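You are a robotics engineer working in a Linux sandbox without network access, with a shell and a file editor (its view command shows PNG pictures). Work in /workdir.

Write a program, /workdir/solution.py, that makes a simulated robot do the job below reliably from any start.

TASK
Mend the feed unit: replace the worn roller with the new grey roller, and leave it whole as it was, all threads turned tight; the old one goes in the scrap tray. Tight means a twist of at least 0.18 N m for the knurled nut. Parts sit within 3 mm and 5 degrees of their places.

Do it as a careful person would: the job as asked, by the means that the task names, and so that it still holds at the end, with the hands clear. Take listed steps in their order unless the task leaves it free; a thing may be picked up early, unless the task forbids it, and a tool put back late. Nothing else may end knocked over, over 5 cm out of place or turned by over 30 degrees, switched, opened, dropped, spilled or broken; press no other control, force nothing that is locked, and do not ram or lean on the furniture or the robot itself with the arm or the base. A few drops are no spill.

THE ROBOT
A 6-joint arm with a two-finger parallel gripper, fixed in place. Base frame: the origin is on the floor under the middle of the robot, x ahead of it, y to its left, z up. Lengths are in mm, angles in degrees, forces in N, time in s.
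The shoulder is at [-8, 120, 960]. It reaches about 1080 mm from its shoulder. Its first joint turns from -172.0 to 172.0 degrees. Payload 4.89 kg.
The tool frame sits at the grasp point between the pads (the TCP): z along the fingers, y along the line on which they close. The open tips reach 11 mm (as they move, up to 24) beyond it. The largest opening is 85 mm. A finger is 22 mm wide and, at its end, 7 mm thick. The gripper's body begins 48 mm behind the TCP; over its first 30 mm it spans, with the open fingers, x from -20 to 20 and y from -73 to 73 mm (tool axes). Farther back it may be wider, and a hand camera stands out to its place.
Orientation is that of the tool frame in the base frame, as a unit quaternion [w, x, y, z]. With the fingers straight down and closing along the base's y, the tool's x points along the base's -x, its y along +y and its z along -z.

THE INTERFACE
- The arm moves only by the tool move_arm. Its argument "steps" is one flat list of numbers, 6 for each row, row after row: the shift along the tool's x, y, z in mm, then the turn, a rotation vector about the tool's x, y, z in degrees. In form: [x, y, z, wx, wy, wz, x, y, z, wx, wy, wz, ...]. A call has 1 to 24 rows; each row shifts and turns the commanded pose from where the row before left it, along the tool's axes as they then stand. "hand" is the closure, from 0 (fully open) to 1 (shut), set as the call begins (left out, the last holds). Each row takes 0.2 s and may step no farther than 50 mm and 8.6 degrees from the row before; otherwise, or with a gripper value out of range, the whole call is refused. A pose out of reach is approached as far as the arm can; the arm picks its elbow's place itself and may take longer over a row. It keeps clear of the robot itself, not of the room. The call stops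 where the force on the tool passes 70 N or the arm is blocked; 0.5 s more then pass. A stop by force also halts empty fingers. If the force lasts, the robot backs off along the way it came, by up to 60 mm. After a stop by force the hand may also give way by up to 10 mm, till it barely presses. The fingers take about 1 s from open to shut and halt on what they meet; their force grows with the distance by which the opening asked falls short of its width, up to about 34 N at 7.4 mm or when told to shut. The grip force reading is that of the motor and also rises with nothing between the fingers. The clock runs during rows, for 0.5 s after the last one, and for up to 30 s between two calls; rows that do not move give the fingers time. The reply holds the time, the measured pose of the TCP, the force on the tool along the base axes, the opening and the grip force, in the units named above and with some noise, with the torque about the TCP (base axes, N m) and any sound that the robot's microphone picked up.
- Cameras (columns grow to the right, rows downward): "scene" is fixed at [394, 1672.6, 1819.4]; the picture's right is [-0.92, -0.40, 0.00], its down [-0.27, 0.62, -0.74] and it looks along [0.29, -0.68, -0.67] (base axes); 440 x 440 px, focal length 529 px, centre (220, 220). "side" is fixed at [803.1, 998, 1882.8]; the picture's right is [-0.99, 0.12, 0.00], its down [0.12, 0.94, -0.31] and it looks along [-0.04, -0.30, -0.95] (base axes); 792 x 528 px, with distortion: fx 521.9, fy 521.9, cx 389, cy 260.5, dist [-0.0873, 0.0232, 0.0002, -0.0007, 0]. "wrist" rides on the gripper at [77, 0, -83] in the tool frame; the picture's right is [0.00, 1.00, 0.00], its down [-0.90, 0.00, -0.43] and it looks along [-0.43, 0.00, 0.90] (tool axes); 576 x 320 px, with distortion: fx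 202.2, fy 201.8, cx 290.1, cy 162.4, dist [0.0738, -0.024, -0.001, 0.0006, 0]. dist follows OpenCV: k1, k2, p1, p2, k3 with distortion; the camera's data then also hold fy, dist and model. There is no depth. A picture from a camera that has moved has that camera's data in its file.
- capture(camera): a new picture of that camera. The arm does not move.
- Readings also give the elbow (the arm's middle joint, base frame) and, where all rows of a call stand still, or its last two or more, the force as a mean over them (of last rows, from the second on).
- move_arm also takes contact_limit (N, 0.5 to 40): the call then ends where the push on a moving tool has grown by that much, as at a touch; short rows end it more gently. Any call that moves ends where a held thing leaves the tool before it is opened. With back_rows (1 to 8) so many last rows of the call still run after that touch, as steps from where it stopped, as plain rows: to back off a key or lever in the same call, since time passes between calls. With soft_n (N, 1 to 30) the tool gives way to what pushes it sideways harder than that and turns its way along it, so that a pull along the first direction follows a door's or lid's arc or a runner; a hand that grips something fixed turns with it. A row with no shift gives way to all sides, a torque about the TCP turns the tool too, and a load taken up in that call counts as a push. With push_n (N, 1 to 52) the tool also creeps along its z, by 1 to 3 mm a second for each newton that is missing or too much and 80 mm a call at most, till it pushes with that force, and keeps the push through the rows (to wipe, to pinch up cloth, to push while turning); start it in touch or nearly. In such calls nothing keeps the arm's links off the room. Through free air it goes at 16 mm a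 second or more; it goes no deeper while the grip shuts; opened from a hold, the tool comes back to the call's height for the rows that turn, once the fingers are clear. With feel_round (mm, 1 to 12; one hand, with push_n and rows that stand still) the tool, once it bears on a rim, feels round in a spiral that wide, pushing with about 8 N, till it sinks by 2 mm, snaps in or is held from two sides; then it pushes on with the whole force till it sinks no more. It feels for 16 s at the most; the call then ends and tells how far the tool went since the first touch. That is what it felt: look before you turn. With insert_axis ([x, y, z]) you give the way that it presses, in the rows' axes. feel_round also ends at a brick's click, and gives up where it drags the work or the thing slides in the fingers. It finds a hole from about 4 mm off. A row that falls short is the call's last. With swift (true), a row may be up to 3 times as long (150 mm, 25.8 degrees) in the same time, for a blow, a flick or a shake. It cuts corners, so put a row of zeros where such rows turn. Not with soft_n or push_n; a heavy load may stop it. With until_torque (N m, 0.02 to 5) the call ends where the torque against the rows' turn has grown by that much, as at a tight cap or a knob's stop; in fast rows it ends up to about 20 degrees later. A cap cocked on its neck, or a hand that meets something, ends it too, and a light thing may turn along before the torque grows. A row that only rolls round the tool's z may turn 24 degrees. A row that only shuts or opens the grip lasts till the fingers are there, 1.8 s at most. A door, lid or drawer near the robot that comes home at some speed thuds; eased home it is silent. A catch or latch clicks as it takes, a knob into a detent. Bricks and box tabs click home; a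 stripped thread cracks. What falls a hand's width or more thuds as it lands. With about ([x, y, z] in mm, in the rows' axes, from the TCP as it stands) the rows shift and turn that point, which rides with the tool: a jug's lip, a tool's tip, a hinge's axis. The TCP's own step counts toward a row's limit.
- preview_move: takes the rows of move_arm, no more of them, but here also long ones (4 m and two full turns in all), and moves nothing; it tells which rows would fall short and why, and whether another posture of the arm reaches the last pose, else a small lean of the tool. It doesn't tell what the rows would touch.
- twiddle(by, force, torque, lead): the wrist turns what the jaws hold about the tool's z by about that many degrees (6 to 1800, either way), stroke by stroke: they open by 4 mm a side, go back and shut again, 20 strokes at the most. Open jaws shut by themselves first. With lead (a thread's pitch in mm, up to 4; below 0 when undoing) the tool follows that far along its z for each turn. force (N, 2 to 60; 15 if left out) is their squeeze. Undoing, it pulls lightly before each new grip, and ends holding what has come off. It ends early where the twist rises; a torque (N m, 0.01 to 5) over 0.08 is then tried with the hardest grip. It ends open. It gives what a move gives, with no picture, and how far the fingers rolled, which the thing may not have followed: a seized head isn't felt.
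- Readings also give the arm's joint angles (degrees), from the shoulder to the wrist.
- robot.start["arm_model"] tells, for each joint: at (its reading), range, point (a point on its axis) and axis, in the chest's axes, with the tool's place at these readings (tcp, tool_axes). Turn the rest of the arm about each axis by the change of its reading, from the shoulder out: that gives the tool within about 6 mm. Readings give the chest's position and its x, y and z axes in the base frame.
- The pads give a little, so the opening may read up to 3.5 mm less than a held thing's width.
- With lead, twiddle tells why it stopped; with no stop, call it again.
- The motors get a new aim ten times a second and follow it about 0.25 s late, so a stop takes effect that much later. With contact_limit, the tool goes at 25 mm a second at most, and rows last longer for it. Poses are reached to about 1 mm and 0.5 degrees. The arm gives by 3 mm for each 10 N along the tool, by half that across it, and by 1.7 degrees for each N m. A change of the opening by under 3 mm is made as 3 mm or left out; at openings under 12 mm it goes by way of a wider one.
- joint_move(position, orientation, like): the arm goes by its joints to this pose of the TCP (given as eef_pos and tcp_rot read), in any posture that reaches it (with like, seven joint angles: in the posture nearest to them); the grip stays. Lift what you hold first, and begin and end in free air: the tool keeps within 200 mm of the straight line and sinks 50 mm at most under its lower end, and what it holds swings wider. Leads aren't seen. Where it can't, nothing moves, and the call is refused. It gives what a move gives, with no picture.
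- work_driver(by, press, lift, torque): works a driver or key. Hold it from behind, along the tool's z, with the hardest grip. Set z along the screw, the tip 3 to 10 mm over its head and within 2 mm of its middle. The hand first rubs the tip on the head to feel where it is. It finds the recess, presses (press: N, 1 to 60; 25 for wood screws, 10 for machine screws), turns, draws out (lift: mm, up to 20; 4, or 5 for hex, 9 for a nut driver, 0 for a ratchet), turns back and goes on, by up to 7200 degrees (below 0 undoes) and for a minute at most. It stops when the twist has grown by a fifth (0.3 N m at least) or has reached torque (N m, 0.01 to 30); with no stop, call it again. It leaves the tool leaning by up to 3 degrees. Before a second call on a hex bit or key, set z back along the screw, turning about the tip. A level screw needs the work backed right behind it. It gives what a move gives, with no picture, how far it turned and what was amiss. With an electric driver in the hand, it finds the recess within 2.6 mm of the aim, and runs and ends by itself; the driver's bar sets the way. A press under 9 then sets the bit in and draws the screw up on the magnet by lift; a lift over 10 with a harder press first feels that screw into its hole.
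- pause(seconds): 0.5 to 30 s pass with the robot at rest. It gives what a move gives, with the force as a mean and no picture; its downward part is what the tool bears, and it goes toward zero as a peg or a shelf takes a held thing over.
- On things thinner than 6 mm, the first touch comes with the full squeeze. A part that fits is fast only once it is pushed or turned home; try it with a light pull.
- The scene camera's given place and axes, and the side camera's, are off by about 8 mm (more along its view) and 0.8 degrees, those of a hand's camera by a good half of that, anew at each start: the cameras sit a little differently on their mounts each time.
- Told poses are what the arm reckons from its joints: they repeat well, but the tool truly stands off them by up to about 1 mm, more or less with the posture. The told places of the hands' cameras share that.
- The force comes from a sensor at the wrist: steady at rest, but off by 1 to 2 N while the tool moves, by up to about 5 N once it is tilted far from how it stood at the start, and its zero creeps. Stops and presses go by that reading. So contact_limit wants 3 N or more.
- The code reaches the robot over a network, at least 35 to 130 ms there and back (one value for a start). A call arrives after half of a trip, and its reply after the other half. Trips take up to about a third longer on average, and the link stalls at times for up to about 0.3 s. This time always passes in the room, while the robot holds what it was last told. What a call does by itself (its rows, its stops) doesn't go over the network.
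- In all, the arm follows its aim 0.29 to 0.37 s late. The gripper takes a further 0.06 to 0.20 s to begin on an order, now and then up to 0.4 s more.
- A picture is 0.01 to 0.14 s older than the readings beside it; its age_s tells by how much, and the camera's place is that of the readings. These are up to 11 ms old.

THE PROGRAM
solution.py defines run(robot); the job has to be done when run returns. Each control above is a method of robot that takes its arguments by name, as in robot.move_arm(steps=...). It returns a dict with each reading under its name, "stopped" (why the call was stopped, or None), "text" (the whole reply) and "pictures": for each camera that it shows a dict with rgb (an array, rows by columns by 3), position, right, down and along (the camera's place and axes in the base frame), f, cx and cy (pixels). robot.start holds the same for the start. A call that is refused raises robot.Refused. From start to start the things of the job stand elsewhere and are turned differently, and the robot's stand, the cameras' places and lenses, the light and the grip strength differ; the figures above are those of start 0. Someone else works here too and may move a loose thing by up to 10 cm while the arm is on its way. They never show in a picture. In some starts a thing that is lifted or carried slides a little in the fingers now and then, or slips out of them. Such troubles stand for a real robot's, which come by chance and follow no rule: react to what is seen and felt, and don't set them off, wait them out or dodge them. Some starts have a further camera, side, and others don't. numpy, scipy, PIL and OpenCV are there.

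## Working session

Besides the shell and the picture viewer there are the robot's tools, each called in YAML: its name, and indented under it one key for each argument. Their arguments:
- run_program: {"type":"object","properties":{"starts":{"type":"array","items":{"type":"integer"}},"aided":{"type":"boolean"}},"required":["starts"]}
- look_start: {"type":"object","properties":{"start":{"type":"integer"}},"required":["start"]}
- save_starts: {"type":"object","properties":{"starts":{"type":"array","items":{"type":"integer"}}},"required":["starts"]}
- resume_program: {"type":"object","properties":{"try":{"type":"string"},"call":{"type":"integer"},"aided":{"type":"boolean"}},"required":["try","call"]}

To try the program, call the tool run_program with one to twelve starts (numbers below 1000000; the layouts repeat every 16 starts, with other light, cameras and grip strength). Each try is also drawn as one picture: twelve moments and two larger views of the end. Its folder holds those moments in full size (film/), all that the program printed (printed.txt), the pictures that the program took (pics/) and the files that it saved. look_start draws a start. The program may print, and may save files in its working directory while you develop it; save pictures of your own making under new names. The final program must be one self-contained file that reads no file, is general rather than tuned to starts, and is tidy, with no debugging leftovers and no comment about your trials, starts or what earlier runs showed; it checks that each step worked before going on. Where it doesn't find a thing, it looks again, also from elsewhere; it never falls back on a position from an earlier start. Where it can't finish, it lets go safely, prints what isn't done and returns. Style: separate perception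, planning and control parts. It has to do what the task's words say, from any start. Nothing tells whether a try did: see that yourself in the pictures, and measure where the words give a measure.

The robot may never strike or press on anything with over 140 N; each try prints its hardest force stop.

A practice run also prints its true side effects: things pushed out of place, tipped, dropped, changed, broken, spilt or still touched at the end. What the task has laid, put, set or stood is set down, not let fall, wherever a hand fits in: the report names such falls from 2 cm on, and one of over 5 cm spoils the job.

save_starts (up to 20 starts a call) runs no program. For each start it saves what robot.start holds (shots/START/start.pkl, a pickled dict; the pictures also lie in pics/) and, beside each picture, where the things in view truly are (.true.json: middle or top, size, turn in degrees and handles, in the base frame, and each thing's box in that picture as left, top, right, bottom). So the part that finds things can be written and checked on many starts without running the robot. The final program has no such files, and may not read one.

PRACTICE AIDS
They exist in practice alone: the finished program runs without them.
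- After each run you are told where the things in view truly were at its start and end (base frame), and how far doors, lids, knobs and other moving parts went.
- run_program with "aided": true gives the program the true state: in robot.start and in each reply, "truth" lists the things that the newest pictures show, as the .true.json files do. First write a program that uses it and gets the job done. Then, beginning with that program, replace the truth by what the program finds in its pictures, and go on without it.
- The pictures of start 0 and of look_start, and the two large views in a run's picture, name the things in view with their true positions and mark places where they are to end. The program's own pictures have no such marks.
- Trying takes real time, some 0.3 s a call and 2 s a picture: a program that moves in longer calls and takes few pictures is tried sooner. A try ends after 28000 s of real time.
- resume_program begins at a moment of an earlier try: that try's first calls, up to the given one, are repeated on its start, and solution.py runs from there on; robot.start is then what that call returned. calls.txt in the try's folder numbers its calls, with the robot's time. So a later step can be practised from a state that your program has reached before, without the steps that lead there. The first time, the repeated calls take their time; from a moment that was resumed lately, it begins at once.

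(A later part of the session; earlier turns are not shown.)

```bash
cd /workdir; cat src/e_plan.py src/f_control.py
```

```text
# ======================================================================================
# Planning
# ======================================================================================

POINTING_DOWN = np.diag([-1.0, 1.0, -1.0])
TIP_GAP = 2.0          # the fingertips stay this far above a part's underside
FINGER_ROOM = 12.0     # the jaws open this much wider than a part


def tool_down(position, yaw, lean=0.0):
    """The tool pointing down; at yaw 0 its camera is on the -x side. It leans about its closing line."""
    return frame(position, rotation(UP * yaw) @ POINTING_DOWN @ rotation([0, lean, 0]))


def backed_off(tool, length):
    return shifted(tool, -length * tool[:3, 2])


class ArmShape:
    """What the arm can reach, from its model."""

    def __init__(self, start):
        model = start["arm_model"]
        chest = frame(start["chest position"], np.array(start["chest axes"]).T)
        points, axes = transform(chest, model["point"]), np.array(model["axis"]) @ chest[:3, :3].T
        links = np.diff(points[[1, 3, 4]], axis=0)
        self.origin = points[0]
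        self.span = np.linalg.norm(np.cross(links, axes[1]), axis=1).sum()
        self.side = (points[5] - points[0]) @ axes[1]
        self.wrist = abs((points[6] - points[5]) @ axes[5])
        self.hand = (transform(chest, model["tcp"]) - points[5]) @ axes[6]
        self.roll_limit = min(np.abs(model["range"][6])) - 8

    def azimuth(self, point):
        return bearing(point - self.origin)

    def radius(self, point):
        return float(np.linalg.norm((point - self.origin)[:2]))

    def polar(self, azimuth, radius, z):
        return np.append((self.origin + radius * heading(azimuth))[:2], z)

    def posture(self, tool):
        """The first joint's angle, the wrist's roll, the length left to stretch, and the wrist's frame."""
        x, z = tool[:3, 0], tool[:3, 2]
        centre = tool[:3, 3] - self.hand * z
        swing = self.azimuth(centre) - np.degrees(np.arcsin(self.side / max(self.radius(centre), self.side)))
        inward = unit_vector(np.cross(heading(swing + 90), z))
        end = centre + self.wrist * inward - self.origin
        roll = np.degrees(np.arctan2(np.cross(inward, x) @ z, inward @ x))
        wrist = frame(centre, np.stack([inward, np.cross(z, inward), z], 1))
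        return swing, roll, self.span - np.hypot(end @ heading(swing), end[2]), wrist

    def reaches(self, tool, spare=5.0):
        _, roll, left, _ = self.posture(tool)
        return left >= spare and abs(roll) <= self.roll_limit

    def drawn_in(self, tool, spare=5.0):
        """The pose, moved toward the robot as far as is needed to reach it."""
        for _ in range(20):
            missing = spare - self.posture(tool)[2]
            if missing <= 0:
                break
            tool = shifted(tool, -(missing + 0.2) * heading(self.azimuth(tool[:3, 3])))
        return tool

    def split(self, tool):
        """The tool's yaw, counted the way the wrist winds, and the rotation vector of its lean."""
        axis = np.cross(-UP, tool[:3, 2])
        lean = unit_vector(axis) * np.degrees(np.arctan2(np.linalg.norm(axis), -tool[2, 2]))
        swing, roll, _, _ = self.posture(tool)
        yaw = bearing(-rotation(-lean) @ tool[:3, 0])
        return swing - roll + wrap(yaw - swing + roll), lean

    def blend(self, start, goal, shares):
        """Poses between two, turning the way that the wrist can."""
        (yaw0, lean0), (yaw1, lean1) = self.split(start), self.split(goal)
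        return [frame(start[:3, 3] + share * (goal[:3, 3] - start[:3, 3]),
                      rotation(lean0 + share * (lean1 - lean0)) @ rotation(UP * (yaw0 + share * (yaw1 - yaw0)))
                      @ POINTING_DOWN) for share in shares]

    def turn_between(self, start, goal):
        (yaw0, lean0), (yaw1, lean1) = self.split(start), self.split(goal)
        return abs(yaw1 - yaw0) + np.linalg.norm(lean1 - lean0)


def box_points(x, y, z, spacing):
    """Points on the surface of a box, given its three (low, high) ranges."""
    steps = [np.linspace(low, high, int(np.ceil((high - low) / spacing)) + 1) for low, high in (x, y, z)]
    points = np.stack(np.meshgrid(*steps, indexing="ij"), -1)
    surface = np.ones(points.shape[:3], bool)
    surface[1:-1, 1:-1, 1:-1] = False
    return points[surface]


WRIST_POINTS = box_points((-65, 160), (-48, 48), (0, 45), 16)


def hand_points(opening):
    """Points on the gripper and its camera, in the tool frame."""
    half, tip = opening / 2, finger_reach(opening)
    finger = np.vstack([box_points((-11, 11), (half, half + 8), (tip - 10, tip), 4),
                        box_points((-11, 11), (half, half + 13), (tip - 40, tip - 10), 6),
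                        box_points((-18, 18), (half, half + 29), (-45, tip - 40), 8),
                        box_points((-20, 20), (0, 59 + opening / 6), (-85, -48), 8)])
    return np.vstack([finger, finger * [1, -1, 1], box_points((-38, 38), (-38, 38), (-130, -85), 10),
                      box_points((38, 98), (-18, 18), (-120, -85), 8),
                      box_points((-60, -38), (-25, 25), (-120, -82), 8)])


class Terrain:
    """The heights of everything on the bench, grown sideways by each of several margins."""
    MARGINS = (2, 6, 12, 20)
    PENALTIES = (300, 30, 8, 2)

    def __init__(self, shape, centre, tops, bodies):
        self.shape, self.bench, self.grid = shape, centre[2], Grid(centre, 560, 2.0)
        heights = np.full(self.grid.xy.shape[:2], self.bench, np.float32)
        index = self.grid.index(tops)
        np.maximum.at(heights, (index[:, 1], index[:, 0]), tops[:, 2] + 4)
        heights = cv2.dilate(heights, np.ones((3, 3), np.uint8))
        for points in bodies:
            cover = np.zeros_like(heights)
            cv2.fillConvexPoly(cover, cv2.convexHull(self.grid.index(points)), float(points[:, 2].max()))
            heights = np.maximum(heights, cover)
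        self.layers = [cv2.dilate(heights, cv2.getStructuringElement(cv2.MORPH_ELLIPSE, (margin + 1,) * 2))
                       for margin in self.MARGINS]

    def overlaps(self, tool, points):
        """For each margin and each point of the hand and wrist, how deep that point lies in the terrain."""
        world = np.vstack([transform(tool, points), transform(self.shape.posture(tool)[3], WRIST_POINTS)])
        index = self.grid.index(world)
        return np.array([layer[index[:, 1], index[:, 0]] for layer in self.layers]) - world[:, 2]

    def cost(self, tool, points):
        hits = np.sum(self.overlaps(tool, points) > 0, 1)
        return float(np.dot(self.PENALTIES, (hits > 0) + hits / 100))

    def is_level(self, points, layer):
        return self.grid.value(self.layers[layer], points).max() < self.bench + 1


def plan_route(terrain, start, goal, points, layer, headroom):
    """Poses along the straight way from start to goal, as low as the terrain lets the points pass."""
    shape = terrain.shape
    length = gap(start, goal) + 1.3 * shape.turn_between(start, goal)
    if length < 8:
        return [goal]
    shares = np.linspace(0, 1, int(length / 8) + 2)
    poses = shape.blend(start, goal, shares)
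    run = shares * length
    free_at_ends = [np.sum(terrain.overlaps(end, points).max(1) <= 0) - 1 for end in (start, goal)]
    layers = np.minimum(layer, np.minimum(free_at_ends[0] + run // 16, free_at_ends[1] + (length - run) // 16))
    heights = np.full(len(poses), min(start[2, 3], goal[2, 3]))
    heights[[0, -1]] = start[2, 3], goal[2, 3]
    for _ in range(2):
        for index, (pose, margin) in enumerate(zip(poses, layers.astype(int))):
            if margin >= 0:
                needed = pose[2, 3] + terrain.overlaps(pose, points)[margin].max() + headroom
                heights[index] = max(heights[index], needed)
        heights = np.max(heights - 2.5 * np.abs(run[:, None] - run), 1)
        poses = [shape.drawn_in(shifted(pose, UP * (z - pose[2, 3])), 3.0) for pose, z in zip(poses, heights)]
    return poses + [goal]


def cheapest(options):
    """The choice of the lowest cost among (cost, choice) pairs, or None."""
    return min(options, key=lambda option: option[0], default=(0, None))[1]


def grip_at(kind, pose, yaw, lean=0.0):
    """The tool pose that takes the part through its middle, as deep as its underside allows."""
    tool = tool_down(pose[:3, 3], yaw, lean)
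    beyond = (pose[2, 3] - lowest_point(kind, pose) - TIP_GAP - 11 * abs(tool[2, 0])) / -tool[2, 2]
    return backed_off(tool, finger_reach(kind.width) - max(beyond, 2.0))


def safe_tilt(kind):
    """A part that is let go with less tilt than this comes to stand on its end."""
    return 0.55 * np.degrees(np.arctan2(kind.width - 4, kind.height))


STEEPEST_LEAN = 45.0


def grip_choices(kind, pose):
    """The (tool pose, cost) of the ways to take a part from which it can be stood upright."""
    if not kind.round:
        return [(grip_at(kind, pose @ frame((along, 0, 0)), yaw_of(pose) + turn, lean), 3 * abs(lean) + 1.5 * abs(along))
                for turn in (0, 180) for lean in (0, -4, 4) for along in range(-54, 55, 9)]
    if tilt_of(pose) < 8:
        return [(grip_at(kind, pose, yaw, lean), 8 * abs(lean))
                for yaw in range(0, 360, 10) for lean in (0, -5, 5, -10, 10, -18, 18)]
    choices = []
    for yaw in bearing(pose[:3, 2]) + np.array([0, 180]):
        for lean in range(-45, 46, 5):
            tool = grip_at(kind, pose, yaw, lean)
            left = tilt_of(inverse(tool) @ pose) - STEEPEST_LEAN
            if left <= safe_tilt(kind):
                choices.append((tool, 0.2 * abs(lean) + 0.6 * max(left, 0)))
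    return choices


def plan_grip(terrain, kind, pose, now, lift, dislike):
    """The tool pose to take a part with, from which the hand can rise by `lift`."""
    shape, points = terrain.shape, hand_points(kind.width + FINGER_ROOM)
    return cheapest([(cost + terrain.cost(tool, points) + 0.02 * shape.turn_between(now, tool) + dislike(tool), tool)
                     for tool, cost in grip_choices(kind, pose)
                     if shape.reaches(tool) and shape.reaches(shifted(tool, UP * lift), 3.0)])


def like_any(tool, grips):
    """A cost for each of these grips that has the fingers at about the same places as the tool."""
    return 150 * sum(gap(tool, grip) < 12 and abs(tool[:3, 1] @ grip[:3, 1]) > 0.9 for grip in grips)


def plan_strokes(terrain, position):
    """The lowest and highest yaw between which the hand can turn a nut at this place."""
    shape, points = terrain.shape, hand_points(NUT.width + FINGER_ROOM)
    swing = shape.posture(tool_down(position, 0))[0]
    yaws = swing + np.arange(-165, 166, 15)
    costs = [terrain.cost(tool_down(position, yaw), points) for yaw in yaws]
    options = []
    for count in (12, 10, 8, 6, 4):
        for first in range(len(yaws) - count):
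            part = costs[first:first + count + 1]
            cost = max(part) + np.mean(part) + 5 * (12 - count) + 0.003 * abs(yaws[first + count // 2] - swing)
            options.append((cost, (yaws[first], yaws[first + count])))
    return cheapest(options)


def standing_tool(kind, held, position, yaw):
    """The tool pose at this yaw that brings the held part most nearly upright, its underside at the position."""
    axis = held[:3, 2] * -np.sign(held[2, 2])
    lean = np.clip(np.degrees(np.arctan2(axis[0], -axis[2])), -STEEPEST_LEAN, STEEPEST_LEAN)
    tool = tool_down((0, 0, 0), yaw, lean if abs(lean) > 1.5 else 0.0)
    part = tool @ held
    bottom = min(lowest_point(kind, part), transform(tool, hand_points(kind.width))[:, 2].min() - 0.5)
    return shifted(tool, np.asarray(position) - [part[0, 3], part[1, 3], bottom])


def plan_parking(terrain, bench, kind, held, now, unit, neighbours):
    """The tool pose that stands the held part on a bare spot near the unit, clear of the neighbours' points."""
    shape, points = terrain.shape, hand_points(kind.width + FINGER_ROOM)
    spots = Grid(unit[:3, 3], 360, 12.0).xy.reshape(-1, 2)
    apart = cKDTree(neighbours[:, :2]).query(spots)[0]
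    inland = bench.grid.value(bench.from_edge, spots)
    usable = (bench.grid.value(bench.from_clutter, spots) > kind.width / 2 + 8) & (apart > kind.width / 2 + 30)
    costs = (0.04 * np.linalg.norm(spots - unit[:2, 3], axis=1) + 0.02 * np.linalg.norm(spots - now[:2, 3], axis=1)
             + 0.15 * np.maximum(0, 120 - inland) + 0.3 * np.maximum(0, 65 - apart)
             + 0.08 * np.maximum(0, np.linalg.norm(spots - shape.origin[:2], axis=1) - shape.span))
    stances = [standing_tool(kind, held, (0, 0, terrain.bench), yaw) for yaw in range(0, 360, 15)]
    line = np.outer(np.linspace(-0.5, 0.5, 9), [kind.length - kind.width, 0, 0])
    best = (np.inf, None)
    for index in sorted(np.flatnonzero(usable & (inland > 45)), key=costs.__getitem__)[:400]:
        for stance in stances:
            if costs[index] >= best[0]:
                return best[1]
            tool = shifted(stance, np.append(spots[index], 0))
            footprint = transform(tool @ held, line)
            if (bench.grid.value(bench.from_clutter, footprint).min() > kind.width / 2 + 6
                    and np.linalg.norm(footprint[:, None, :2] - neighbours[:, :2], axis=2).min() > kind.width / 2 + 30
                    and shape.reaches(shifted(tool, UP * 60), 15.0)):
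                cost = costs[index] + terrain.cost(tool, points) + 0.03 * shape.turn_between(now, tool)
                best = min(best, (cost, tool), key=lambda option: option[0])
    return best[1]


def held_points(kind, held):
    """Points on a held part, in the tool frame."""
    ranges = [(-size / 2, size / 2) for size in (kind.length, kind.width, kind.height)]
    return transform(held, kind.solid.hull if kind.round else box_points(*ranges, 6))


def plan_fitting(terrain, kind, held, seat, now, lift):
    """The tool pose that brings the held part to its seat, from `lift` above."""
    shape, points = terrain.shape, hand_points(kind.width + FINGER_ROOM)
    options = []
    for turn in range(0, 360, 10) if kind.round else (0, 180):
        tool = seat @ upright((0, 0, 0), turn) @ inverse(held)
        if shape.reaches(tool) and shape.reaches(shifted(tool, UP * lift), 3.0):
            cost = terrain.cost(tool, points) + 0.01 * shape.turn_between(now, tool)
            options.append((cost + (side_on(seat, tool) if kind.round else turn), tool))
    return cheapest(options)


def side_on(unit, tool):
    """A cost that is least where the fingers close across the unit, clear of its pillars."""
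    return 10 * abs(tool[:3, 1] @ unit[:3, 0])


def plan_outlooks(terrain, target, height, count):
    """Tool poses at this height over a point, turned as many different ways as there is room for."""
    shape, points = terrain.shape, hand_points(85)
    for rise in range(0, 300, 30):
        position = shape.drawn_in(tool_down(target + UP * (height + rise), 0), 10.0)[:3, 3]
        swing = shape.posture(tool_down(position, 0))[0]
        tools = [tool_down(position, swing + turn) for turn in range(-140, 141, 20)]
        tools = [tool for tool in tools if terrain.overlaps(tool, points)[-1].max() < -10]
        if len(tools) >= 2 * count:
            return [tools[int(index)] for index in np.linspace(0, len(tools) - 1, count)]
    return []


def plan_draw(shape, unit):
    """The shift of the unit toward the robot that brings both its nuts well within reach."""
    inward = -heading(shape.azimuth(unit[:3, 3]))
    for length in range(0, 46, 3):
        nuts = [shifted(unit @ seat_offset(NUT, stud), inward * length) for stud in (-1, 1)]
        if all(shape.posture(shifted(grip_at(NUT, nut, 0), UP * 28))[2] >= (8 if length else 3) for nut in nuts):
            return inward * length
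    return None


def plan_sliding(terrain, kind, seat, shift):
    """The tool pose that holds a seated roller across the unit while the unit is shifted."""
    tools = [grip_at(kind, seat, yaw_of(seat) + turn) for turn in (0, 180)]
    points = hand_points(kind.width + FINGER_ROOM)
    return cheapest([(terrain.cost(tool, points) + terrain.cost(shifted(tool, shift), points), tool)
                     for tool in tools if terrain.shape.reaches(tool)])


def carrying(tool, held, place):
    """The pose nearest to `tool` that brings the held part upright to the place, and for a long part in line."""
    part = tool @ held
    down = part[:3, 2] * np.sign(part[2, 2])
    axis = np.cross(down, UP)
    axes = rotation(unit_vector(axis) * np.degrees(np.arcsin(np.linalg.norm(axis)))) @ tool[:3, :3]
    return frame(place[:3, 3] - axes @ held[:3, 3], axes)


def follow_part(kind, tool, before, now):
    """A grip that was planned for the part at one pose, carried over to where it is now."""
    turn = wrap(yaw_of(now) - yaw_of(before)) if not kind.round or tilt_of(now) > 8 else 0.0
    return upright(now[:3, 3], turn) @ shifted(tool, -before[:3, 3])


def filled(body):
    """Points all along a body's level outline."""
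    outline = cv2.convexHull(body[:, :2].astype(np.float32))[:, 0].astype(float)
    return spread_along(outline, outline, 8.0)[0]


def plan_scrapping(terrain, kind, held, place, now):
    """The tool pose that stands the held part as near to the place as can be reached."""
    shape, points = terrain.shape, hand_points(kind.width + FINGER_ROOM)
    options = []
    for inward in range(0, 25, 6):
        bottom = place[:3, 3] - inward * heading(shape.azimuth(place[:3, 3])) - UP * kind.height / 2
        for yaw in range(0, 360, 15):
            tool = standing_tool(kind, held, bottom, yaw)
            if shape.reaches(shifted(tool, UP * 45), 3.0):
                options.append((terrain.cost(tool, points) + 0.03 * shape.turn_between(now, tool) + inward, tool))
    return cheapest(options)


# ======================================================================================
# Control
# ======================================================================================

class Mishap(Exception):
    """A step went wrong in a way that another attempt may put right."""


class GiveUp(Exception):
    """The job can't be finished."""


class Arm:
    """Moves the tool to poses in the base frame and keeps track of the commanded one."""

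    def __init__(self, robot, shape):
        self.robot, self.shape, self.reply = robot, shape, robot.start
        self.aim = self.pose
        self.eye = transform(inverse(self.pose), robot.start["pictures"]["wrist"]["position"])
        self.mount = np.zeros(6)
        self.width_held = None
        self.unloaded = np.zeros(6)
        self.wary = False

    @property
    def pose(self):
        w, x, y, z = self.reply["tcp_rot"]
        return frame(self.reply["eef_pos"], Rotation.from_quat([x, y, z, w]).as_matrix())

    @property
    def opening(self):
        return self.reply["opening"]

    @property
    def yaw(self):
        return self.shape.split(self.pose)[0]

    @property
    def push(self):
        """The level force on the tool, beyond what it was before the fingers shut."""
        return (self.reply["force"] - self.unloaded[:3]) * [1, 1, 0]

    @property
    def twist(self):
        """The torque that resists turning clockwise as seen from above."""
        return self.reply["moment"][2] - self.unloaded[5]

    def call(self, rows, **options):
        """Runs up to 24 rows. Returns why they were stopped, or None."""
        try:
            self.reply = self.robot.move_arm(steps=[float(value) for row in rows for value in row], **options)
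        except self.robot.Refused as refusal:
            raise Mishap(f"a move was refused ({refusal})") from refusal
        start = self.aim
        for row in rows:
            self.aim = self.aim @ frame(row[:3], rotation(row[3:]))
        stopped = self.reply["stopped"]
        if stopped and "row's line" in stopped:
            way = unit_vector(self.aim[:3, 3] - start[:3, 3])
            self.aim = shifted(start, way * (way @ (self.pose[:3, 3] - start[:3, 3])))
        elif stopped:
            self.aim = self.pose
        if distance(self.pose, self.aim) > 8 or angle_between(self.pose, self.aim) > 4:
            self.aim = self.pose
        if self.width_held and (self.opening < self.width_held - 7 or "left the tool" in (stopped or "")):
            self.width_held = None
            raise Mishap("it slipped out of the fingers")
        return stopped

    def follow(self, poses, step, turn=8.0, rest=0, **options):
        """Goes through the poses, by at most `step` and `turn` a row. Returns why it was stopped, or None."""
        poses = [self.aim] + list(poses)
        run = np.cumsum([0] + [max(distance(a, b) / step, self.shape.turn_between(a, b) / turn, 1e-6)
                               for a, b in zip(poses, poses[1:])])
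        rows, reached = [], self.aim
        for at in np.linspace(0, run[-1], int(np.ceil(run[-1])) + 1)[1:]:
            piece = min(np.searchsorted(run, at), len(run) - 1) - 1
            share = (at - run[piece]) / (run[piece + 1] - run[piece])
            change = inverse(reached) @ self.shape.blend(poses[piece], poses[piece + 1], [share])[0]
            rows.append(np.round(np.append(change[:3, 3], rotation_vector(change[:3, :3])), 1))
            reached = reached @ frame(rows[-1][:3], rotation(rows[-1][3:]))
        rows += [np.zeros(6)] * rest
        for first in range(0, len(rows), 24):
            stopped = self.call(rows[first:first + 24], **options)
            if stopped:
                return stopped
        return None

    def move(self, poses, step, turn=8.0):
        """Goes through the poses in free air and comes to rest. Once it has met something, it always feels its way."""
        options = {"contact_limit": 15.0} if self.wary else {}
        stopped = self.follow(poses, step, turn, rest=1, swift=turn > 8.0, **options)
        if stopped or distance(self.pose, poses[-1]) > 6:
            self.wary = True
            raise Mishap("the hand didn't get to its place")

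    def settle(self, goal):
        """Takes out what the arm's measured pose still lacks, sideways and in angle."""
        for _ in range(2):
            askew = angle_between(self.pose, goal) > 0.45
            if gap(self.pose, goal) < 0.55 and not askew:
                break
            self.aim = frame(np.append(self.pose[:2, 3], self.aim[2, 3]), (self.pose if askew else self.aim)[:3, :3])
            self.follow([shifted(goal, UP * (self.aim[2, 3] - goal[2, 3]))], 5.0)

    def feel_to(self, goal, step, limit=5.0):
        """Goes straight to the pose unless it meets something. Returns whether it did meet something."""
        return self.follow([goal], step, contact_limit=limit) is not None

    def feel_round(self, radius):
        """Presses down and circles till a held part finds its peg. Returns whether it was felt to."""
        stopped = self.call([np.zeros(6)] * 2, push_n=10, feel_round=radius)
        self.aim = self.pose
        return "it sank" in (stopped or "")

    def roll(self, angle, advance=0.0, turn=22.5, **options):
        """Turns the tool clockwise, as seen from above, while it goes down by `advance`."""
        shares = np.linspace(0, 1, int(np.ceil(abs(angle) / turn)) + 1)
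        rows = np.diff(np.round(np.outer(shares, [0, 0, advance, 0, 0, angle]), 1), axis=0)
        return self.call(rows, **options)

    def open_to(self, width):
        self.width_held = None
        if abs(self.opening - width) > 1.0:
            self.call([np.zeros(6)], hand=float(np.clip(1 - width / 85, 0, 1)))

    def grip(self, width):
        """Shuts the fingers. Returns whether they hold something of about this width."""
        self.width_held = None
        self.unloaded = np.append(self.reply["force"], self.reply["moment"])
        self.call([np.zeros(6)], hand=1.0)
        if abs(self.opening - width + 0.7) < 3.0:
            self.width_held = self.opening
        return self.width_held is not None

    def look(self):
        """A view whose place is reckoned from the tool's, so that what it shows agrees with where the tool goes."""
        picture = self.robot.capture(camera="wrist")["pictures"]["wrist"]
        return View(dict(picture, position=transform(self.pose, self.eye)), self.pose, self.opening, self.mount)
```

```bash
cd /workdir; sed -n 1,330p src/g_job.py
```

```text
# ======================================================================================
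# The job
# ======================================================================================

TIGHT_TWIST = 0.30     # what the wrist reads when a nut is well over the twist that is asked
NUT_OPENING = NUT.width + 10
MOST_MISHAPS = 16


class Worker:
    """Looks for things, and takes, carries and sets down parts."""

    def __init__(self, robot):
        self.robot = robot
        self.shape = ArmShape(robot.start)
        self.arm = Arm(robot, self.shape)
        self.scene = Scene()
        self.load = self.held = None      # the part in the fingers, and its pose in the tool frame

    def terrain(self, without=None):
        return Terrain(self.shape, self.scene.unit[:3, 3], self.scene.room, self.scene.bodies(without))

    def travel(self, goal):
        points = hand_points(self.arm.opening)
        if self.load:
            points = np.vstack([points, held_points(self.load.kind, self.held)])
            self.arm.move(plan_route(self.terrain(), self.arm.aim, goal, points, 2, 16), 18)
        else:
            self.arm.move(plan_route(self.terrain(), self.arm.aim, goal, points, 3, 20), 32, 16)

    def look(self):
        view = self.arm.look()
        if self.load:
            view.hide(transform(view.tool @ self.held, self.load.kind.solid.hull))
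        return view

    def look_around(self, target, height, count=3):
        views = []
        tools = plan_outlooks(self.terrain(), target, height, count)
        if tools and self.shape.turn_between(self.arm.aim, tools[0]) > self.shape.turn_between(self.arm.aim, tools[-1]):
            tools.reverse()
        for tool in tools:
            self.travel(tool)
            if not self.load:
                self.arm.open_to(85)
            views.append(self.look())
        return views

    # ---- Getting to know the bench

    def stereo_views(self, tool):
        views = []
        for shift in ((0, 0, 0), (0, 55, 0), (55, 0, 0), (0, -55, 0)):
            self.arm.move([self.shape.drawn_in(tool @ frame(shift), 10.0)], 45, 16)
            views.append(self.arm.look())
        return views

    def find_unit(self, height):
        """Looks down from high up, first where the scene camera points. Returns the views that show the unit."""
        camera, shape = self.robot.start["pictures"]["scene"], self.shape
        eye, along = np.array(camera["position"]), np.array(camera["along"])
        azimuth = shape.azimuth(eye + along * (shape.origin[2] - 110 - eye[2]) / along[2])
        self.arm.move([shape.drawn_in(shifted(self.arm.aim, UP * (height - self.arm.aim[2, 3])))], 45)
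        for swing in (0, -35, 35, -70, 70, 0):
            way = np.linspace(shape.azimuth(self.arm.aim[:3, 3]), azimuth + swing, 5)[1:]
            tools = [tool_down(shape.polar(angle, 620, height), angle) for angle in way]
            self.arm.move(tools, 45, 16)
            views = self.stereo_views(tools[-1])
            points = stereo_points(views[0], views[1:], height - 600, height - 50)
            if len(points) < 200:
                continue
            centre = shape.polar(azimuth + swing, 720, bench_height(points))
            region = Region(centre, 400, BenchMap(views, centre), 70)
            support, self.scene.unit = search_unit(views, self.scene.fitted(), region, centre[2], SINKING)
            if support > GOOD_SUPPORT:
                return views
        raise GiveUp("the feed unit was not found")

    def calibrate(self, views, reaches):
        """Fits the unit and the camera's mount together."""
        solids = unit_solids(self.scene.fitted())
        self.scene.unit = fit_edges(views, solids, self.scene.unit, SINKING, reaches, calibrate=True)
        for view in views:
            view.hide_fingers()
        if edge_support(views, solids, self.scene.unit)[0] < GOOD_SUPPORT:
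            raise Mishap("the views of the unit don't agree")

    def touch_unit(self):
        """Feels the height of a nut's top, which the pictures can't tell from the camera's height on the hand."""
        scene, arm = self.scene, self.arm
        nut = min(scene.nuts, key=lambda nut: self.shape.radius(scene.seat(nut)[:3, 3]))
        top = scene.seat(nut)[:3, 3] + UP * (NUT.height / 2 + finger_reach(0))
        touch = tool_down(top, np.mean(plan_strokes(self.terrain(nut), top)))
        self.travel(shifted(touch, UP * 25))
        arm.grip(0)
        arm.width_held = None
        if not arm.feel_to(shifted(touch, -UP * 9), 2.5, 4.0):
            raise Mishap("the nut's top was not felt")
        rise = arm.pose[2, 3] - touch[2, 3]
        arm.move([shifted(touch, UP * 25)], 15)
        if rise > 12:
            raise Mishap("something lies on the unit")
        arm.mount[:3] += rise * arm.look().told[2, :3]
        scene.lift_all(rise)

    def survey(self):
        """Maps the bench, finds the unit, the tray and the grey roller, and calibrates the hand camera."""
        scene, shape = self.scene, self.shape
        height = shape.origin[2] + 220
        self.arm.open_to(85)
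        groups = [self.find_unit(height)]
        azimuth = shape.azimuth(scene.unit[:3, 3])
        for turn, aside in ((90, 20), (-90, -90)):
            place = np.append((scene.unit[:3, 3] + aside * heading(azimuth + 90))[:2], height - 25)
            groups.append(self.stereo_views(shape.drawn_in(tool_down(place, azimuth + turn), 60.0)))
        views = sum(groups, [])
        self.calibrate(views, (8, 6, 4, 2.5, 1.5))
        scene.set_room(np.vstack([stereo_points(group[0], group[1:], scene.bench - 25, height - 60)
                                  for group in groups]))
        views += self.look_around(scene.unit[:3, 3], 165, 4)
        self.calibrate(views[:12:2] + views[12:], (4, 2.5, 1.5, 1.5))
        self.touch_unit()
        for view in views:
            view.hide_fingers()
        scene.map = BenchMap(views[:12], scene.unit[:3, 3])
        for part in (scene.tray, scene.grey):
            found = scene.candidates(views, part, scene.unit[:3, 3], 450)
            part.pose, part.lost = (found[0][1], False) if found else (None, True)
        scene.clear_room()

    def search(self, part):
        """Looks for a part that isn't where it was, from more and more places."""
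        scene = self.scene
        last = np.append((scene.unit if part.pose is None else part.pose)[:2, 3], scene.bench)
        azimuth, views = self.shape.azimuth(last), []
        for turn, aside in ((0, 0), (-90, 170), (90, 170), (0, 120), (180, 120), (-90, 340)):
            views += self.look_around(last + aside * heading(azimuth + turn), 220)
            scene.track_unit(views)
            if scene.find_seated(views, part):
                return
            found = scene.candidates(views, part, last, 250 + aside)
            if found and found[0][0] < SURE_SUPPORT:
                views += self.look_around(found[0][1][:3, 3], 160)
                found = scene.candidates(views, part, last, 250 + aside)
            if found:
                part.turn_up(found[0][1])
                scene.clear_room()
                return
        raise GiveUp(f"the {part.kind.name} was not found")

    def search_unit_again(self):
        scene, views = self.scene, []
        for height in (190, 290):
            views += self.look_around(scene.unit[:3, 3], height)
            if scene.track_unit(views):
                return
            support, pose = search_unit(views, scene.fitted(), Region(scene.unit[:3, 3], 200, scene.map, 70),
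                                        scene.bench)
            if support > GOOD_SUPPORT:
                scene.unit = upright(pose[:3, 3], yaw_of(scene.unit) + wrap(yaw_of(pose) - yaw_of(scene.unit), 180))
                return
        raise GiveUp("the feed unit was lost from sight")

    def sight_unit(self, view):
        """Follows the unit in a view from near by. Returns whether it has stayed about where it was."""
        before = self.scene.unit
        if not self.scene.track_unit([view]):
            self.search_unit_again()
            return False
        return gap(before, self.scene.unit) + abs(wrap(yaw_of(before) - yaw_of(self.scene.unit))) < 8

    def sight(self, part):
        """Follows a loose part in a view from near by. Returns how far it has moved."""
        before = part.pose
        if self.scene.track([self.look()], part):
            return gap(before, part.pose)
        part.go_missing(before)
        raise Mishap(f"the {part.kind.name} is not where it was")

    # ---- Taking and setting down

    def descend(self, tool):
        """Goes straight to the pose with the empty hand, feeling its way."""
        if self.arm.feel_to(tool, 5.0):
            raise Mishap("the fingers met something on the way down")
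        self.arm.settle(tool)

    def close_on(self, part):
        """Grips a part that sits on the unit, and moves to where that pushes the unit to neither side."""
        arm = self.arm
        if not arm.grip(part.kind.width):
            part.go_missing(self.scene.seat(part))
            raise Mishap(f"the fingers missed the {part.kind.name}")
        push = arm.push @ arm.aim[:3, 1]
        if abs(push) > 3.0:
            arm.follow([arm.aim @ frame((0, 0.15 * push, 0))], 5.0)

    def take_up(self, part, pose):
        self.load, self.held = part, measure_held(self.arm.look(), part.kind, in_fingers(self.arm.pose, pose))
        part.fitted, part.pose, part.misses, part.grips = False, None, [], []

    def lift(self, height):
        """Lifts the gripped part. If it sticks, it is put back and let go."""
        start, part = self.arm.aim, self.load
        if self.arm.feel_to(shifted(start, UP * height), 4.0, 9.0):
            self.arm.feel_to(start, 4.0)
            part.go_missing(start @ self.held)
            self.let_go()
            raise Mishap(f"the {part.kind.name} sticks")

    def pick(self, part):
        """Takes a loose part and lifts it a little."""
        arm, kind = self.arm, part.kind
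        arm.open_to(kind.width + FINGER_ROOM)
        for _ in range(4):
            tool = plan_grip(self.terrain(part), kind, part.pose, arm.aim, kind.height + 25,
                             lambda tool: like_any(tool, part.grips))
            if tool is None:
                raise GiveUp(f"the {kind.name} is out of reach")
            self.travel(backed_off(tool, kind.height + 25))
            planned = part.pose
            if self.sight(part) < 8:
                break
        tool = follow_part(kind, tool, planned, part.pose)
        part.grips.append(tool)
        arm.move([backed_off(tool, kind.height + 10)], 15)
        self.descend(tool)
        if self.sight(part) > 4:
            raise Mishap(f"the {kind.name} has moved")
        if not arm.grip(kind.width):
            part.go_missing(part.pose)
            raise Mishap(f"the fingers missed the {kind.name}")
        self.take_up(part, part.pose)
        self.lift(25)

    def check_load(self, view):
        """Follows the held part in the fingers."""
        support, held = track_held(view, self.load.kind, self.held)
        if support < HELD_SUPPORT:
            raise Mishap(f"the {self.load.kind.name} has shifted in the fingers")
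        self.held = held

    def let_go(self):
        """Opens the fingers and draws them off the part."""
        part, arm = self.load, self.arm
        self.load = None
        arm.open_to(part.kind.width + FINGER_ROOM)
        arm.move([self.shape.drawn_in(backed_off(arm.aim, part.kind.height + 22), 1.0)], 12)

    def set_down(self, tool):
        """Lowers the held part till it stands, which it should with the tool at this pose, and lets it go."""
        part, arm = self.load, self.arm
        self.travel(shifted(tool, UP * 22))
        if not arm.feel_to(shifted(tool, -UP * 6), 3.0, 4.0):
            raise Mishap(f"nothing bears the {part.kind.name}")
        there = arm.pose @ self.held
        floor = lowest_point(part.kind, tool @ self.held)
        part.pose = upright((*there[:2, 3], max(floor, self.scene.bench) + part.kind.height / 2), yaw_of(there))
        self.let_go()
        self.sight(part)

    def park(self):
        scene = self.scene
        neighbours = np.vstack([filled(body) for body in scene.bodies()])
        tool = plan_parking(self.terrain(), scene.map, self.load.kind, self.held, self.arm.aim, scene.unit, neighbours)
        if tool is None:
            raise GiveUp(f"there is no room to set the {self.load.kind.name} down")
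        self.set_down(tool)

    def fetch(self, part):
        """Gets a loose part into the fingers, by its middle and upright under an upright tool if that can be had."""
        self.pick(part)
        for _ in range(3):
            if tilt_of(self.held) > 3 or abs(self.held[0, 3]) > 12:
                self.park()
                self.pick(part)


class Job(Worker):
    """The steps of the repair, each checked before the next."""

    def __init__(self, robot):
        super().__init__(robot)
        self.drawn = np.zeros(3)      # how far the unit has been drawn toward the robot
        self.nut_grip = None          # where the tool takes the nut that is being turned
        self.strokes = None           # the lowest and highest yaw of the strokes on that nut
        self.slides_back = 0
        self.both_tried = self.inspected = False

    def hover_over(self, plan):
        """Goes over the tool pose that `plan` gives with its lift, till the unit is seen to stay. Returns the pose."""
        for _ in range(4):
            tool, lift = plan()
            if tool is None:
                raise GiveUp("a part of the unit is out of reach")
            self.travel(shifted(tool, UP * lift))
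            unit = self.scene.unit
            if self.load:
                self.check_load(self.arm.look())
            if self.sight_unit(self.look()):
                return self.scene.unit @ inverse(unit) @ tool
        raise Mishap("the unit keeps moving")

    def reach_for(self, part, lift):
        """Brings the open fingers round a part on the shaft."""
        def plan():
            seat = self.scene.seat(part)
            return plan_grip(self.terrain(part), part.kind, seat, self.arm.aim, lift,
                             lambda tool: 10 * side_on(seat, tool)), lift

        self.arm.open_to(part.kind.width + FINGER_ROOM)
        self.descend(self.hover_over(plan))

    def slide_unit(self, shift):
        """Slides the unit on the bench, holding it low down by its roller."""
        scene, arm = self.scene, self.arm
        roller = scene.worn if scene.worn.fitted else scene.grey
        lift = STUD_TOP + 14 - (roller.kind.seat - roller.kind.height / 2)

        def plan():
            return plan_sliding(self.terrain(roller), roller.kind, scene.seat(roller), shift), lift

        arm.open_to(roller.kind.width + FINGER_ROOM)
        tool = self.hover_over(plan)
        before = scene.unit
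        self.descend(tool)
        self.close_on(roller)
        give = 4.0 * unit_vector(shift)
```

```bash
cd /workdir; sed -n 330,620p src/g_job.py; cat dev/r.py dev/t.py dev/stress.py; cat build.sh
```

```text
        give = 4.0 * unit_vector(shift)
        arm.feel_to(shifted(arm.aim, shift + give), 3.0, 30.0)
        arm.follow([shifted(arm.aim, -give)], 3.0)
        scene.unit = shifted(scene.unit, (arm.pose - tool)[:3, 3] * [1, 1, 0])
        arm.open_to(roller.kind.width + FINGER_ROOM)
        arm.move([shifted(arm.aim, UP * lift)], 12)
        self.sight_unit(self.look())
        return scene.unit[:3, 3] - before[:3, 3]

    def draw_unit_near(self):
        shift = plan_draw(self.shape, self.scene.unit)
        if shift is None:
            raise GiveUp("the feed unit is out of reach")
        if shift.any():
            self.drawn += self.slide_unit(shift)

    def reach_for_nut(self, nut):
        """Brings the open fingers round a nut on its stud, centred on it by feel."""
        def plan():
            place = grip_at(NUT, self.scene.place(nut), 0)[:3, 3]
            self.strokes = plan_strokes(self.terrain(nut), place)
            return tool_down(place, self.strokes[0] + 90), 26 - nut.undone

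        self.arm.open_to(NUT_OPENING)
        self.descend(self.hover_over(plan))
        self.close_on(nut)
        self.nut_grip = self.arm.aim[:3, 3].copy()
        self.arm.open_to(NUT_OPENING)

    def regrip(self, nut, yaw):
        """Takes a new grip on the nut at this yaw."""
        self.arm.move([tool_down(self.nut_grip, yaw)], 10, 22)
        self.close_on(nut)
        self.nut_grip[:2] = self.arm.aim[:2, 3]

    def stroke(self, nut, angle, press=0.0, **options):
        """Turns the gripped nut clockwise, following its thread. Returns why it was stopped, or None."""
        arm, start = self.arm, self.arm.yaw
        stopped = arm.roll(angle, angle / 360 * THREAD_PITCH + press, **options)
        nut.undone += (arm.yaw - start) / 360 * THREAD_PITCH
        if not stopped:
            self.nut_grip += 0.07 * arm.push
        return stopped

    def comes_off(self):
        """Pulls lightly at the gripped nut; it goes back down if its thread still holds."""
        start = self.arm.aim
        if self.arm.feel_to(shifted(start, UP * 6), 1.0, 4.0):
            self.arm.follow([start], 5.0)
            return False
        return True

    def unscrew(self, nut):
        arm = self.arm
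        self.reach_for_nut(nut)
        low, high = self.strokes
        while nut.undone < 2 * THREAD_LENGTH:
            self.regrip(nut, low)
            if self.stroke(nut, low - high):
                raise Mishap("the nut could not be turned")
            self.nut_grip[2] = arm.aim[2, 3]
            if nut.undone > THREAD_LENGTH + 0.2 and self.comes_off():
                nut.undone = THREAD_LENGTH
                self.take_up(nut, shifted(self.scene.place(nut), UP * 6))
                arm.move([shifted(arm.aim, UP * 12)], 6)
                return
            arm.open_to(NUT_OPENING)
        raise GiveUp("a nut doesn't come off")

    def lift_off(self, part):
        """Draws a part up off the shaft."""
        lift = STUD_TOP + 12 - (part.kind.seat - part.kind.height / 2)
        self.reach_for(part, lift)
        self.close_on(part)
        self.take_up(part, self.scene.seat(part))
        self.lift(lift)

    def take_off(self, part):
        self.draw_unit_near()
        if part.kind is NUT:
            self.unscrew(part)
        else:
            self.lift_off(part)
        if part is not self.scene.worn:
            self.park()

    def scrap(self, part):
        """Stands the part in the middle of the tray."""
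        scene = self.scene
        if self.load is not part:
            self.fetch(part)
        for _ in range(4):
            place = upright(scene.tray.pose[:3, 3] + UP * (TRAY_FLOOR - TRAY.height / 2 + part.kind.height / 2),
                            yaw_of(scene.tray.pose))
            tool = plan_scrapping(self.terrain(), part.kind, self.held, place, self.arm.aim)
            if tool is None:
                raise GiveUp("the scrap tray is out of reach")
            self.travel(self.shape.drawn_in(shifted(tool, UP * 45)))
            self.check_load(self.arm.look())
            if self.sight(scene.tray) < 8:
                return self.set_down(tool)
        raise Mishap("the tray keeps moving")

    def put_on(self, part):
        """Lowers the held part over its stud or the shaft, till it bears where it should."""
        scene, arm, kind = self.scene, self.arm, part.kind
        part.undone = THREAD_LENGTH if kind is NUT else 0.0
        peg = (SHAFT_TOP if kind.round and kind is not NUT else STUD_TOP) - (kind.seat - kind.height / 2) - part.undone

        def plan():
            seat = shifted(scene.seat(part), UP * part.undone)
            if kind is not NUT:
                return plan_fitting(self.terrain(), kind, self.held, seat, arm.aim, peg + 20), peg + 20
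            self.strokes = plan_strokes(self.terrain(), grip_at(NUT, scene.seat(part), 0)[:3, 3])
            return carrying(tool_down(seat[:3, 3], self.strokes[1]), self.held, seat), peg + 18

        tool = self.hover_over(plan)
        tool = carrying(tool, self.held, shifted(scene.seat(part), UP * part.undone))
        arm.move([shifted(tool, UP * (peg + 5))], 8)
        arm.settle(tool)
        arm.feel_to(shifted(tool, -UP * 5), 2.0 if kind is NUT else 4.0)
        caught = kind is not NUT
        if kind is NUT or arm.pose[2, 3] > tool[2, 3] + 3:
            caught |= arm.feel_round(3.0)
            arm.follow([shifted(arm.aim, UP * 2)], 5.0)
            arm.feel_to(shifted(arm.aim, UP * (tool[2, 3] - 5 - arm.aim[2, 3])), 3.0)
        if not -4 < arm.pose[2, 3] - tool[2, 3] < (3.0 if caught else 1.6):
            arm.feel_to(shifted(tool, UP * (peg + 18)), 5.0, 12.0)
            raise Mishap(f"the {kind.name} didn't go on")
        part.fitted, part.tight = True, False

    def start_thread(self, nut):
        """Gives the held nut its first turn on the stud, pressing lightly."""
        arm, (low, high) = self.arm, self.strokes
        axis, start = (arm.pose @ self.held)[:3, 3] * [1, 1, 0], arm.aim
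        arm.follow([upright(axis + UP * (angle / 360 * THREAD_PITCH - 0.7), angle) @ shifted(start, -axis)
                    for angle in np.linspace(0, low - high, 7)], 5.0, 12.0, swift=True)
        nut.undone -= (high - low) / 360 * THREAD_PITCH
        self.nut_grip = axis + (arm.aim - arm.pose)[:3, 3] * [1, 1, 0] + 0.15 * arm.push
        self.load = None
        arm.open_to(NUT_OPENING)

    def fit(self, part):
        self.draw_unit_near()
        self.fetch(part)
        self.put_on(part)
        if part.kind is NUT:
            self.start_thread(part)
            return self.screw_down(part)
        self.let_go()
        view = self.look()
        self.scene.track_unit([view])
        if not self.scene.is_seated([view], part):
            part.go_missing(self.scene.seat(part))
            raise Mishap(f"the {part.kind.name} is not seen on its seat")

    def wrench(self, low):
        """Turns the gripped nut in small steps, no farther than to this yaw. Returns whether it came tight."""
        twists = [0.0, 0.0]
        while sorted(twists)[-2] < TIGHT_TWIST and self.arm.yaw > low:
            self.arm.roll(3.0)
            twists.append(self.arm.twist)
        return sorted(twists)[-2] >= TIGHT_TWIST

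    def screw_down(self, nut, snug=False):
        """Turns a nut that is on its stud, between the open fingers, till it is tight."""
        arm, (low, high) = self.arm, self.strokes
        self.nut_grip[2] = grip_at(NUT, self.scene.seat(nut), 0)[2, 3] + 0.5
        nut.tight = False
        for _ in range(int(360 * (nut.undone + 4) / THREAD_PITCH / (high - low))):
            self.regrip(nut, high)
            snug = snug or self.stroke(nut, high - low, 0.7 * (nut.undone > THREAD_LENGTH - 0.2),
                                       turn=22.5 if nut.undone > 1.0 else 9.0, until_torque=0.15)
            nut.tight = bool(snug) and self.wrench(low)
            arm.open_to(NUT_OPENING)
            if nut.tight:
                nut.undone = 0.0
                arm.move([shifted(arm.aim, UP * 26)], 12)
                return
        nut.undone = THREAD_LENGTH
        raise Mishap("the nut doesn't come tight")

    def tighten(self, nut):
        self.reach_for_nut(nut)
        self.screw_down(nut)

    def try_again(self, nut):
        """Makes sure that a nut has stayed tight while the other was tightened."""
        self.reach_for_nut(nut)
        self.screw_down(nut, snug=True)
        self.both_tried = True

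    def slide_back(self):
        self.slides_back += 1
        self.drawn += self.slide_unit(-self.drawn)

    def inspect(self):
        """Looks the finished work over. What isn't seen in its place counts as lost."""
        scene = self.scene
        views = self.look_around(scene.unit[:3, 3], 190)
        if not scene.track_unit(views):
            return self.search_unit_again()
        for nut in scene.nuts:
            if not scene.is_seated(views, nut):
                nut.go_missing(scene.seat(nut))
        views = self.look_around(scene.tray.pose[:3, 3] - UP * TRAY.height / 2, 190, 2)
        for part in (scene.tray, scene.worn):
            if not scene.track(views, part):
                part.go_missing(part.pose)
        self.inspected = not any(part.lost for part in scene.things)

    def next_step(self):
        """The step that the state of things calls for, followed by its part if it has one; None when all is done."""
        scene = self.scene
        if scene.map is None:
            return self.survey,
        for part in scene.things:
            if part.lost:
                return self.search, part
        if scene.worn.fitted:
            return self.take_off, next(part for part in (*scene.nuts, scene.plate, scene.bush, scene.worn) if part.fitted)
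        if not scene.is_scrapped(scene.worn):
            return self.scrap, scene.worn
        for part in (scene.grey, scene.bush, scene.plate, *scene.nuts):
            if not part.fitted:
                return self.fit, part
            if part.kind is NUT and not part.tight:
                return self.tighten, part
        if not self.both_tried:
            return self.try_again, scene.nuts[0]
        if np.linalg.norm(self.drawn) > 2.5 and self.slides_back < 2:
            return self.slide_back,
        return None if self.inspected else (self.inspect,)

    def recover(self):
        """Gets the hand clear and empty after a mishap."""
        arm = self.arm
        if self.load and arm.width_held is None:
            self.load.go_missing(arm.pose @ self.held)
            self.load = None
        if self.load:
            self.park()
        else:
            arm.open_to(min(85, arm.opening + 8))
            arm.feel_to(self.shape.drawn_in(backed_off(arm.aim, 45), 1.0), 5.0, 15.0)

    def work(self):
        mishaps, troubled = 0, False
        while troubled or self.next_step():
            try:
                step, *part = (self.recover,) if troubled else self.next_step()
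                step(*part)
                troubled = False
            except Mishap as mishap:
                print("Trying again:", mishap)
                mishaps, troubled = mishaps + 1, True
                if mishaps > MOST_MISHAPS:
                    raise GiveUp(f"too much went wrong, last: {mishap}") from mishap

    def leave_off(self):
        """Sets down what is in the fingers, if need be right where the hand is, and gets the hand clear."""
        arm = self.arm
        with suppress(Mishap, GiveUp):
            self.recover()
        with suppress(Mishap):
            if self.load:
                arm.feel_to(shifted(arm.aim, UP * (self.scene.bench - arm.aim[2, 3])), 4.0, 4.0)
                self.let_go()
        with suppress(Mishap):
            arm.feel_to(self.shape.drawn_in(shifted(arm.aim, UP * 80)), 5.0, 15.0)

    def left_to_do(self):
        scene = self.scene
        jobs = [] if scene.is_scrapped(scene.worn) else ["the worn roller is not in the tray"]
        jobs += [f"the {part.kind.name} is not fitted" for part in scene.parts[1:] if not part.fitted]
        jobs += ["a nut is not tight" for nut in scene.nuts if nut.fitted and not nut.tight and not scene.worn.fitted]
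        return jobs or ["the last checks were not made"]


def run(robot):
    job = Job(robot)
    try:
        job.work()
        print("Done: the grey roller is in, both nuts are tight and the worn roller is in the tray.")
    except GiveUp as reason:
        job.leave_off()
        print(f"Stopped, since {reason}. Not done: {'; '.join(job.left_to_do())}.")
exec(open('/workdir/dev/t.py').read())
from PIL import Image
def shots(run):
    run=glob.glob(f'/workdir/runs/*{run}')[-1] if not run.startswith('/') else run
    D=pickle.load(open(run+'/dev.pkl','rb')); V={}
    files=sorted(glob.glob(run+'/pics/*_wrist.png'),key=lambda f:int(f.split('/')[-1].split('_')[0]))[1:]
    for s,f in zip(D['shots'],files):
        pic=dict(s['pic']); pic['rgb']=np.array(Image.open(f).convert('RGB'))
        v=View(pic,tool_of(s['reading']),s['reading']['opening'],s['mount'].copy()); v.rgb=pic['rgb']; v.tag=s['tag']; v.truth=s['truth']; v.s=s; v.n=s['n']; V[s['n']]=v
    L=list(V.values())
    if 'tied' not in D['shots'][0]['pic']:
        x=np.linalg.lstsq(np.vstack([np.hstack([v.tool[:3,:3],np.eye(3)[:,:2]]) for v in L]),np.concatenate([v.told[:3,3]-v.tool[:3,3] for v in L]),rcond=None)[0]
        D['d']=np.append(x[3:],0)
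        for v in L: v.told[:3,3]-=D['d']
    return D,V
def scene_at(D,v):
    sc=Scene(); sc.unit=v.s['unit']; sc.room=D['room']
    for p,(f,l,P,u) in zip(sc.parts+[sc.tray],v.s['parts']): p.fitted,p.lost,p.pose,p.undone=f,l,P,u
    if D['map']:
        m=BenchMap.__new__(BenchMap); m.grid=Grid(D['map']['xy'][0]+480,480,3.0); m.from_clutter,m.from_edge,m.from_bare=D['map']['c'],D['map']['e'],D['map']['b']; sc.map=m
    return sc
import pickle,sys,glob,time,numpy as np,cv2
np.set_printoptions(suppress=True,precision=2,linewidth=170)
sys.path.insert(0,'/workdir/dev')
from view import mont
for f in sorted(glob.glob('/workdir/src/[a-z]_*.py')): exec(compile(open(f).read(),f,'exec'))
def tool_of(r):
    q=r['tcp_rot']; return frame(r['eef_pos'],Rotation.from_quat([q[1],q[2],q[3],q[0]]).as_matrix())
def load(run,mount=None):
    S=pickle.load(open(f'/workdir/runs/{run}/shots.pkl','rb')); mount=np.zeros(6) if mount is None else mount; V=[]
    for s in S:
        if s['pic']['rgb'].shape[0]!=320: V.append(None); continue
        if 'reading' in s: v=View(s['pic'],tool_of(s['reading']),s['reading']['opening'],mount)
        else:
            p=s['pic']; cam=frame(p['position'],np.stack([p['right'],p['down'],p['along']],1))
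            v=View(p,cam@inverse(frame([78.1,0,-83.8],np.array([[0,1,0],[-.903,0,-.43],[-.43,0,.903]]).T)),36,mount)
        v.tag=s['tag']; v.rgb=s['pic']['rgb']; t=s.get('truth'); v.truth=(t['things'] if isinstance(t,dict) else t); V.append(v)
    return V
def truth(V,name):
    for v in V:
        if v is not None and v.truth:
            for x in v.truth:
                if x['name']==name and 'centre' in x: return x
def overlay(v,items,sc=4,half=110,c=None):
    if c is None: c=v.project(transform(items[0][1],np.vstack([s.hull for s in items[0][0]]).mean(0)))
    M=np.array([[sc,0,sc*(half-c[0])],[0,sc,sc*(half-c[1])]])
    im=cv2.warpAffine((v.rgb*(0.6+0.4*v.free[...,None])).astype(np.uint8),M,(int(2*half*sc),)*2,flags=cv2.INTER_CUBIC)
    for solids,pose in items:
        e=visible_edges(v,solids,pose); at=v.project(transform(pose,e.points))
        for p,h in zip(at,e.is_hole):
            q=(p-c+half)*sc; cv2.circle(im,(int(q[0]*16),int(q[1]*16)),14,(0,255,0) if h else (255,0,0),-1,cv2.LINE_AA,4)
    return im
import copy
def residuals(views,solids,pose,acc,names=None):
    for v in views:
        for i,s in enumerate(solids):
            for sort in ('outline','rim','hole'):
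                def only(rims,holes):
                    L=[Solid(t.hull,[],[],0) for t in solids]; L[i]=Solid(s.hull,s.rims if rims else [],s.holes if holes else [],1); return visible_edges(v,L,pose)
                e=only(sort=='rim',sort=='hole'); k={'outline':e.weights==1,'rim':e.weights==0.5,'hole':e.weights==2}[sort]
                if k.sum()<3: continue
                e=Edges(e.points[k],e.normals[k],e.weights[k],e.is_hole[k]); W=transform(pose,e.points)
                o,c=nearest_edge(v,v.project(W),e,2.0); d=transform(inverse(v.pose()),W)[:,2]/202
                acc.setdefault((names[i] if names else i,sort),[]).append(np.stack([o*d,c],1))
def show(acc):
    for k,L in acc.items():
        a=np.vstack(L); o=np.argsort(a[:,0]); cw=np.cumsum(a[o,1])/a[:,1].sum(); q=[a[o,0][np.searchsorted(cw,p)] for p in (.25,.5,.75)]
        print(k,len(a),'clar %.2f'%a[:,1].mean(),np.round(q,2))

# ---------------------------------------------------------------- development: let parts fall on purpose
_travel = Worker.travel
def _travel2(self, goal):
    st = _STATE.setdefault('stress', dict(rng=np.random.default_rng(int(abs(self.robot.start['eef_pos'][0]) * 10 + time.time()) % 2 ** 31), n=0, count={}))
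    if self.load and gap(self.arm.aim, goal) > 40 and st['n'] < 6 and st['rng'].random() < STRESS_P * (0.5 if 'roller' in self.load.kind.name else 1):
        st['n'] += 1
        arm = self.arm
        points = np.vstack([hand_points(arm.opening), held_points(self.load.kind, self.held)])
        poses = plan_route(self.terrain(), arm.aim, goal, points, 2, 16)
        k = int(st['rng'].integers(1, len(poses) - 2))
        arm.move(poses[:k], 18)
        w, arm.width_held = arm.width_held, None
        _log('!! DROP', self.load.kind.name, _p(arm.pose @ self.held), k, len(poses))
        arm.follow(poses[k:k + 5], 12, hand=1 - (w + 9) / 85)
        arm.call([np.zeros(6)], hand=1.0)
        raise Mishap('dropped on purpose')
    _travel(self, goal)
Worker.travel = _travel2
STRESS_P = 0.4
#!/bin/sh
cd /workdir
case "$1" in
 final) cat src/[a-z]_*.py > solution.py;;
 stress) cat src/[a-z]_*.py dev/tail.py dev/stress.py > solution.py;;
 *) cat src/[a-z]_*.py dev/tail.py > solution.py;;
esac
python -m py_compile solution.py && wc -l solution.py
```

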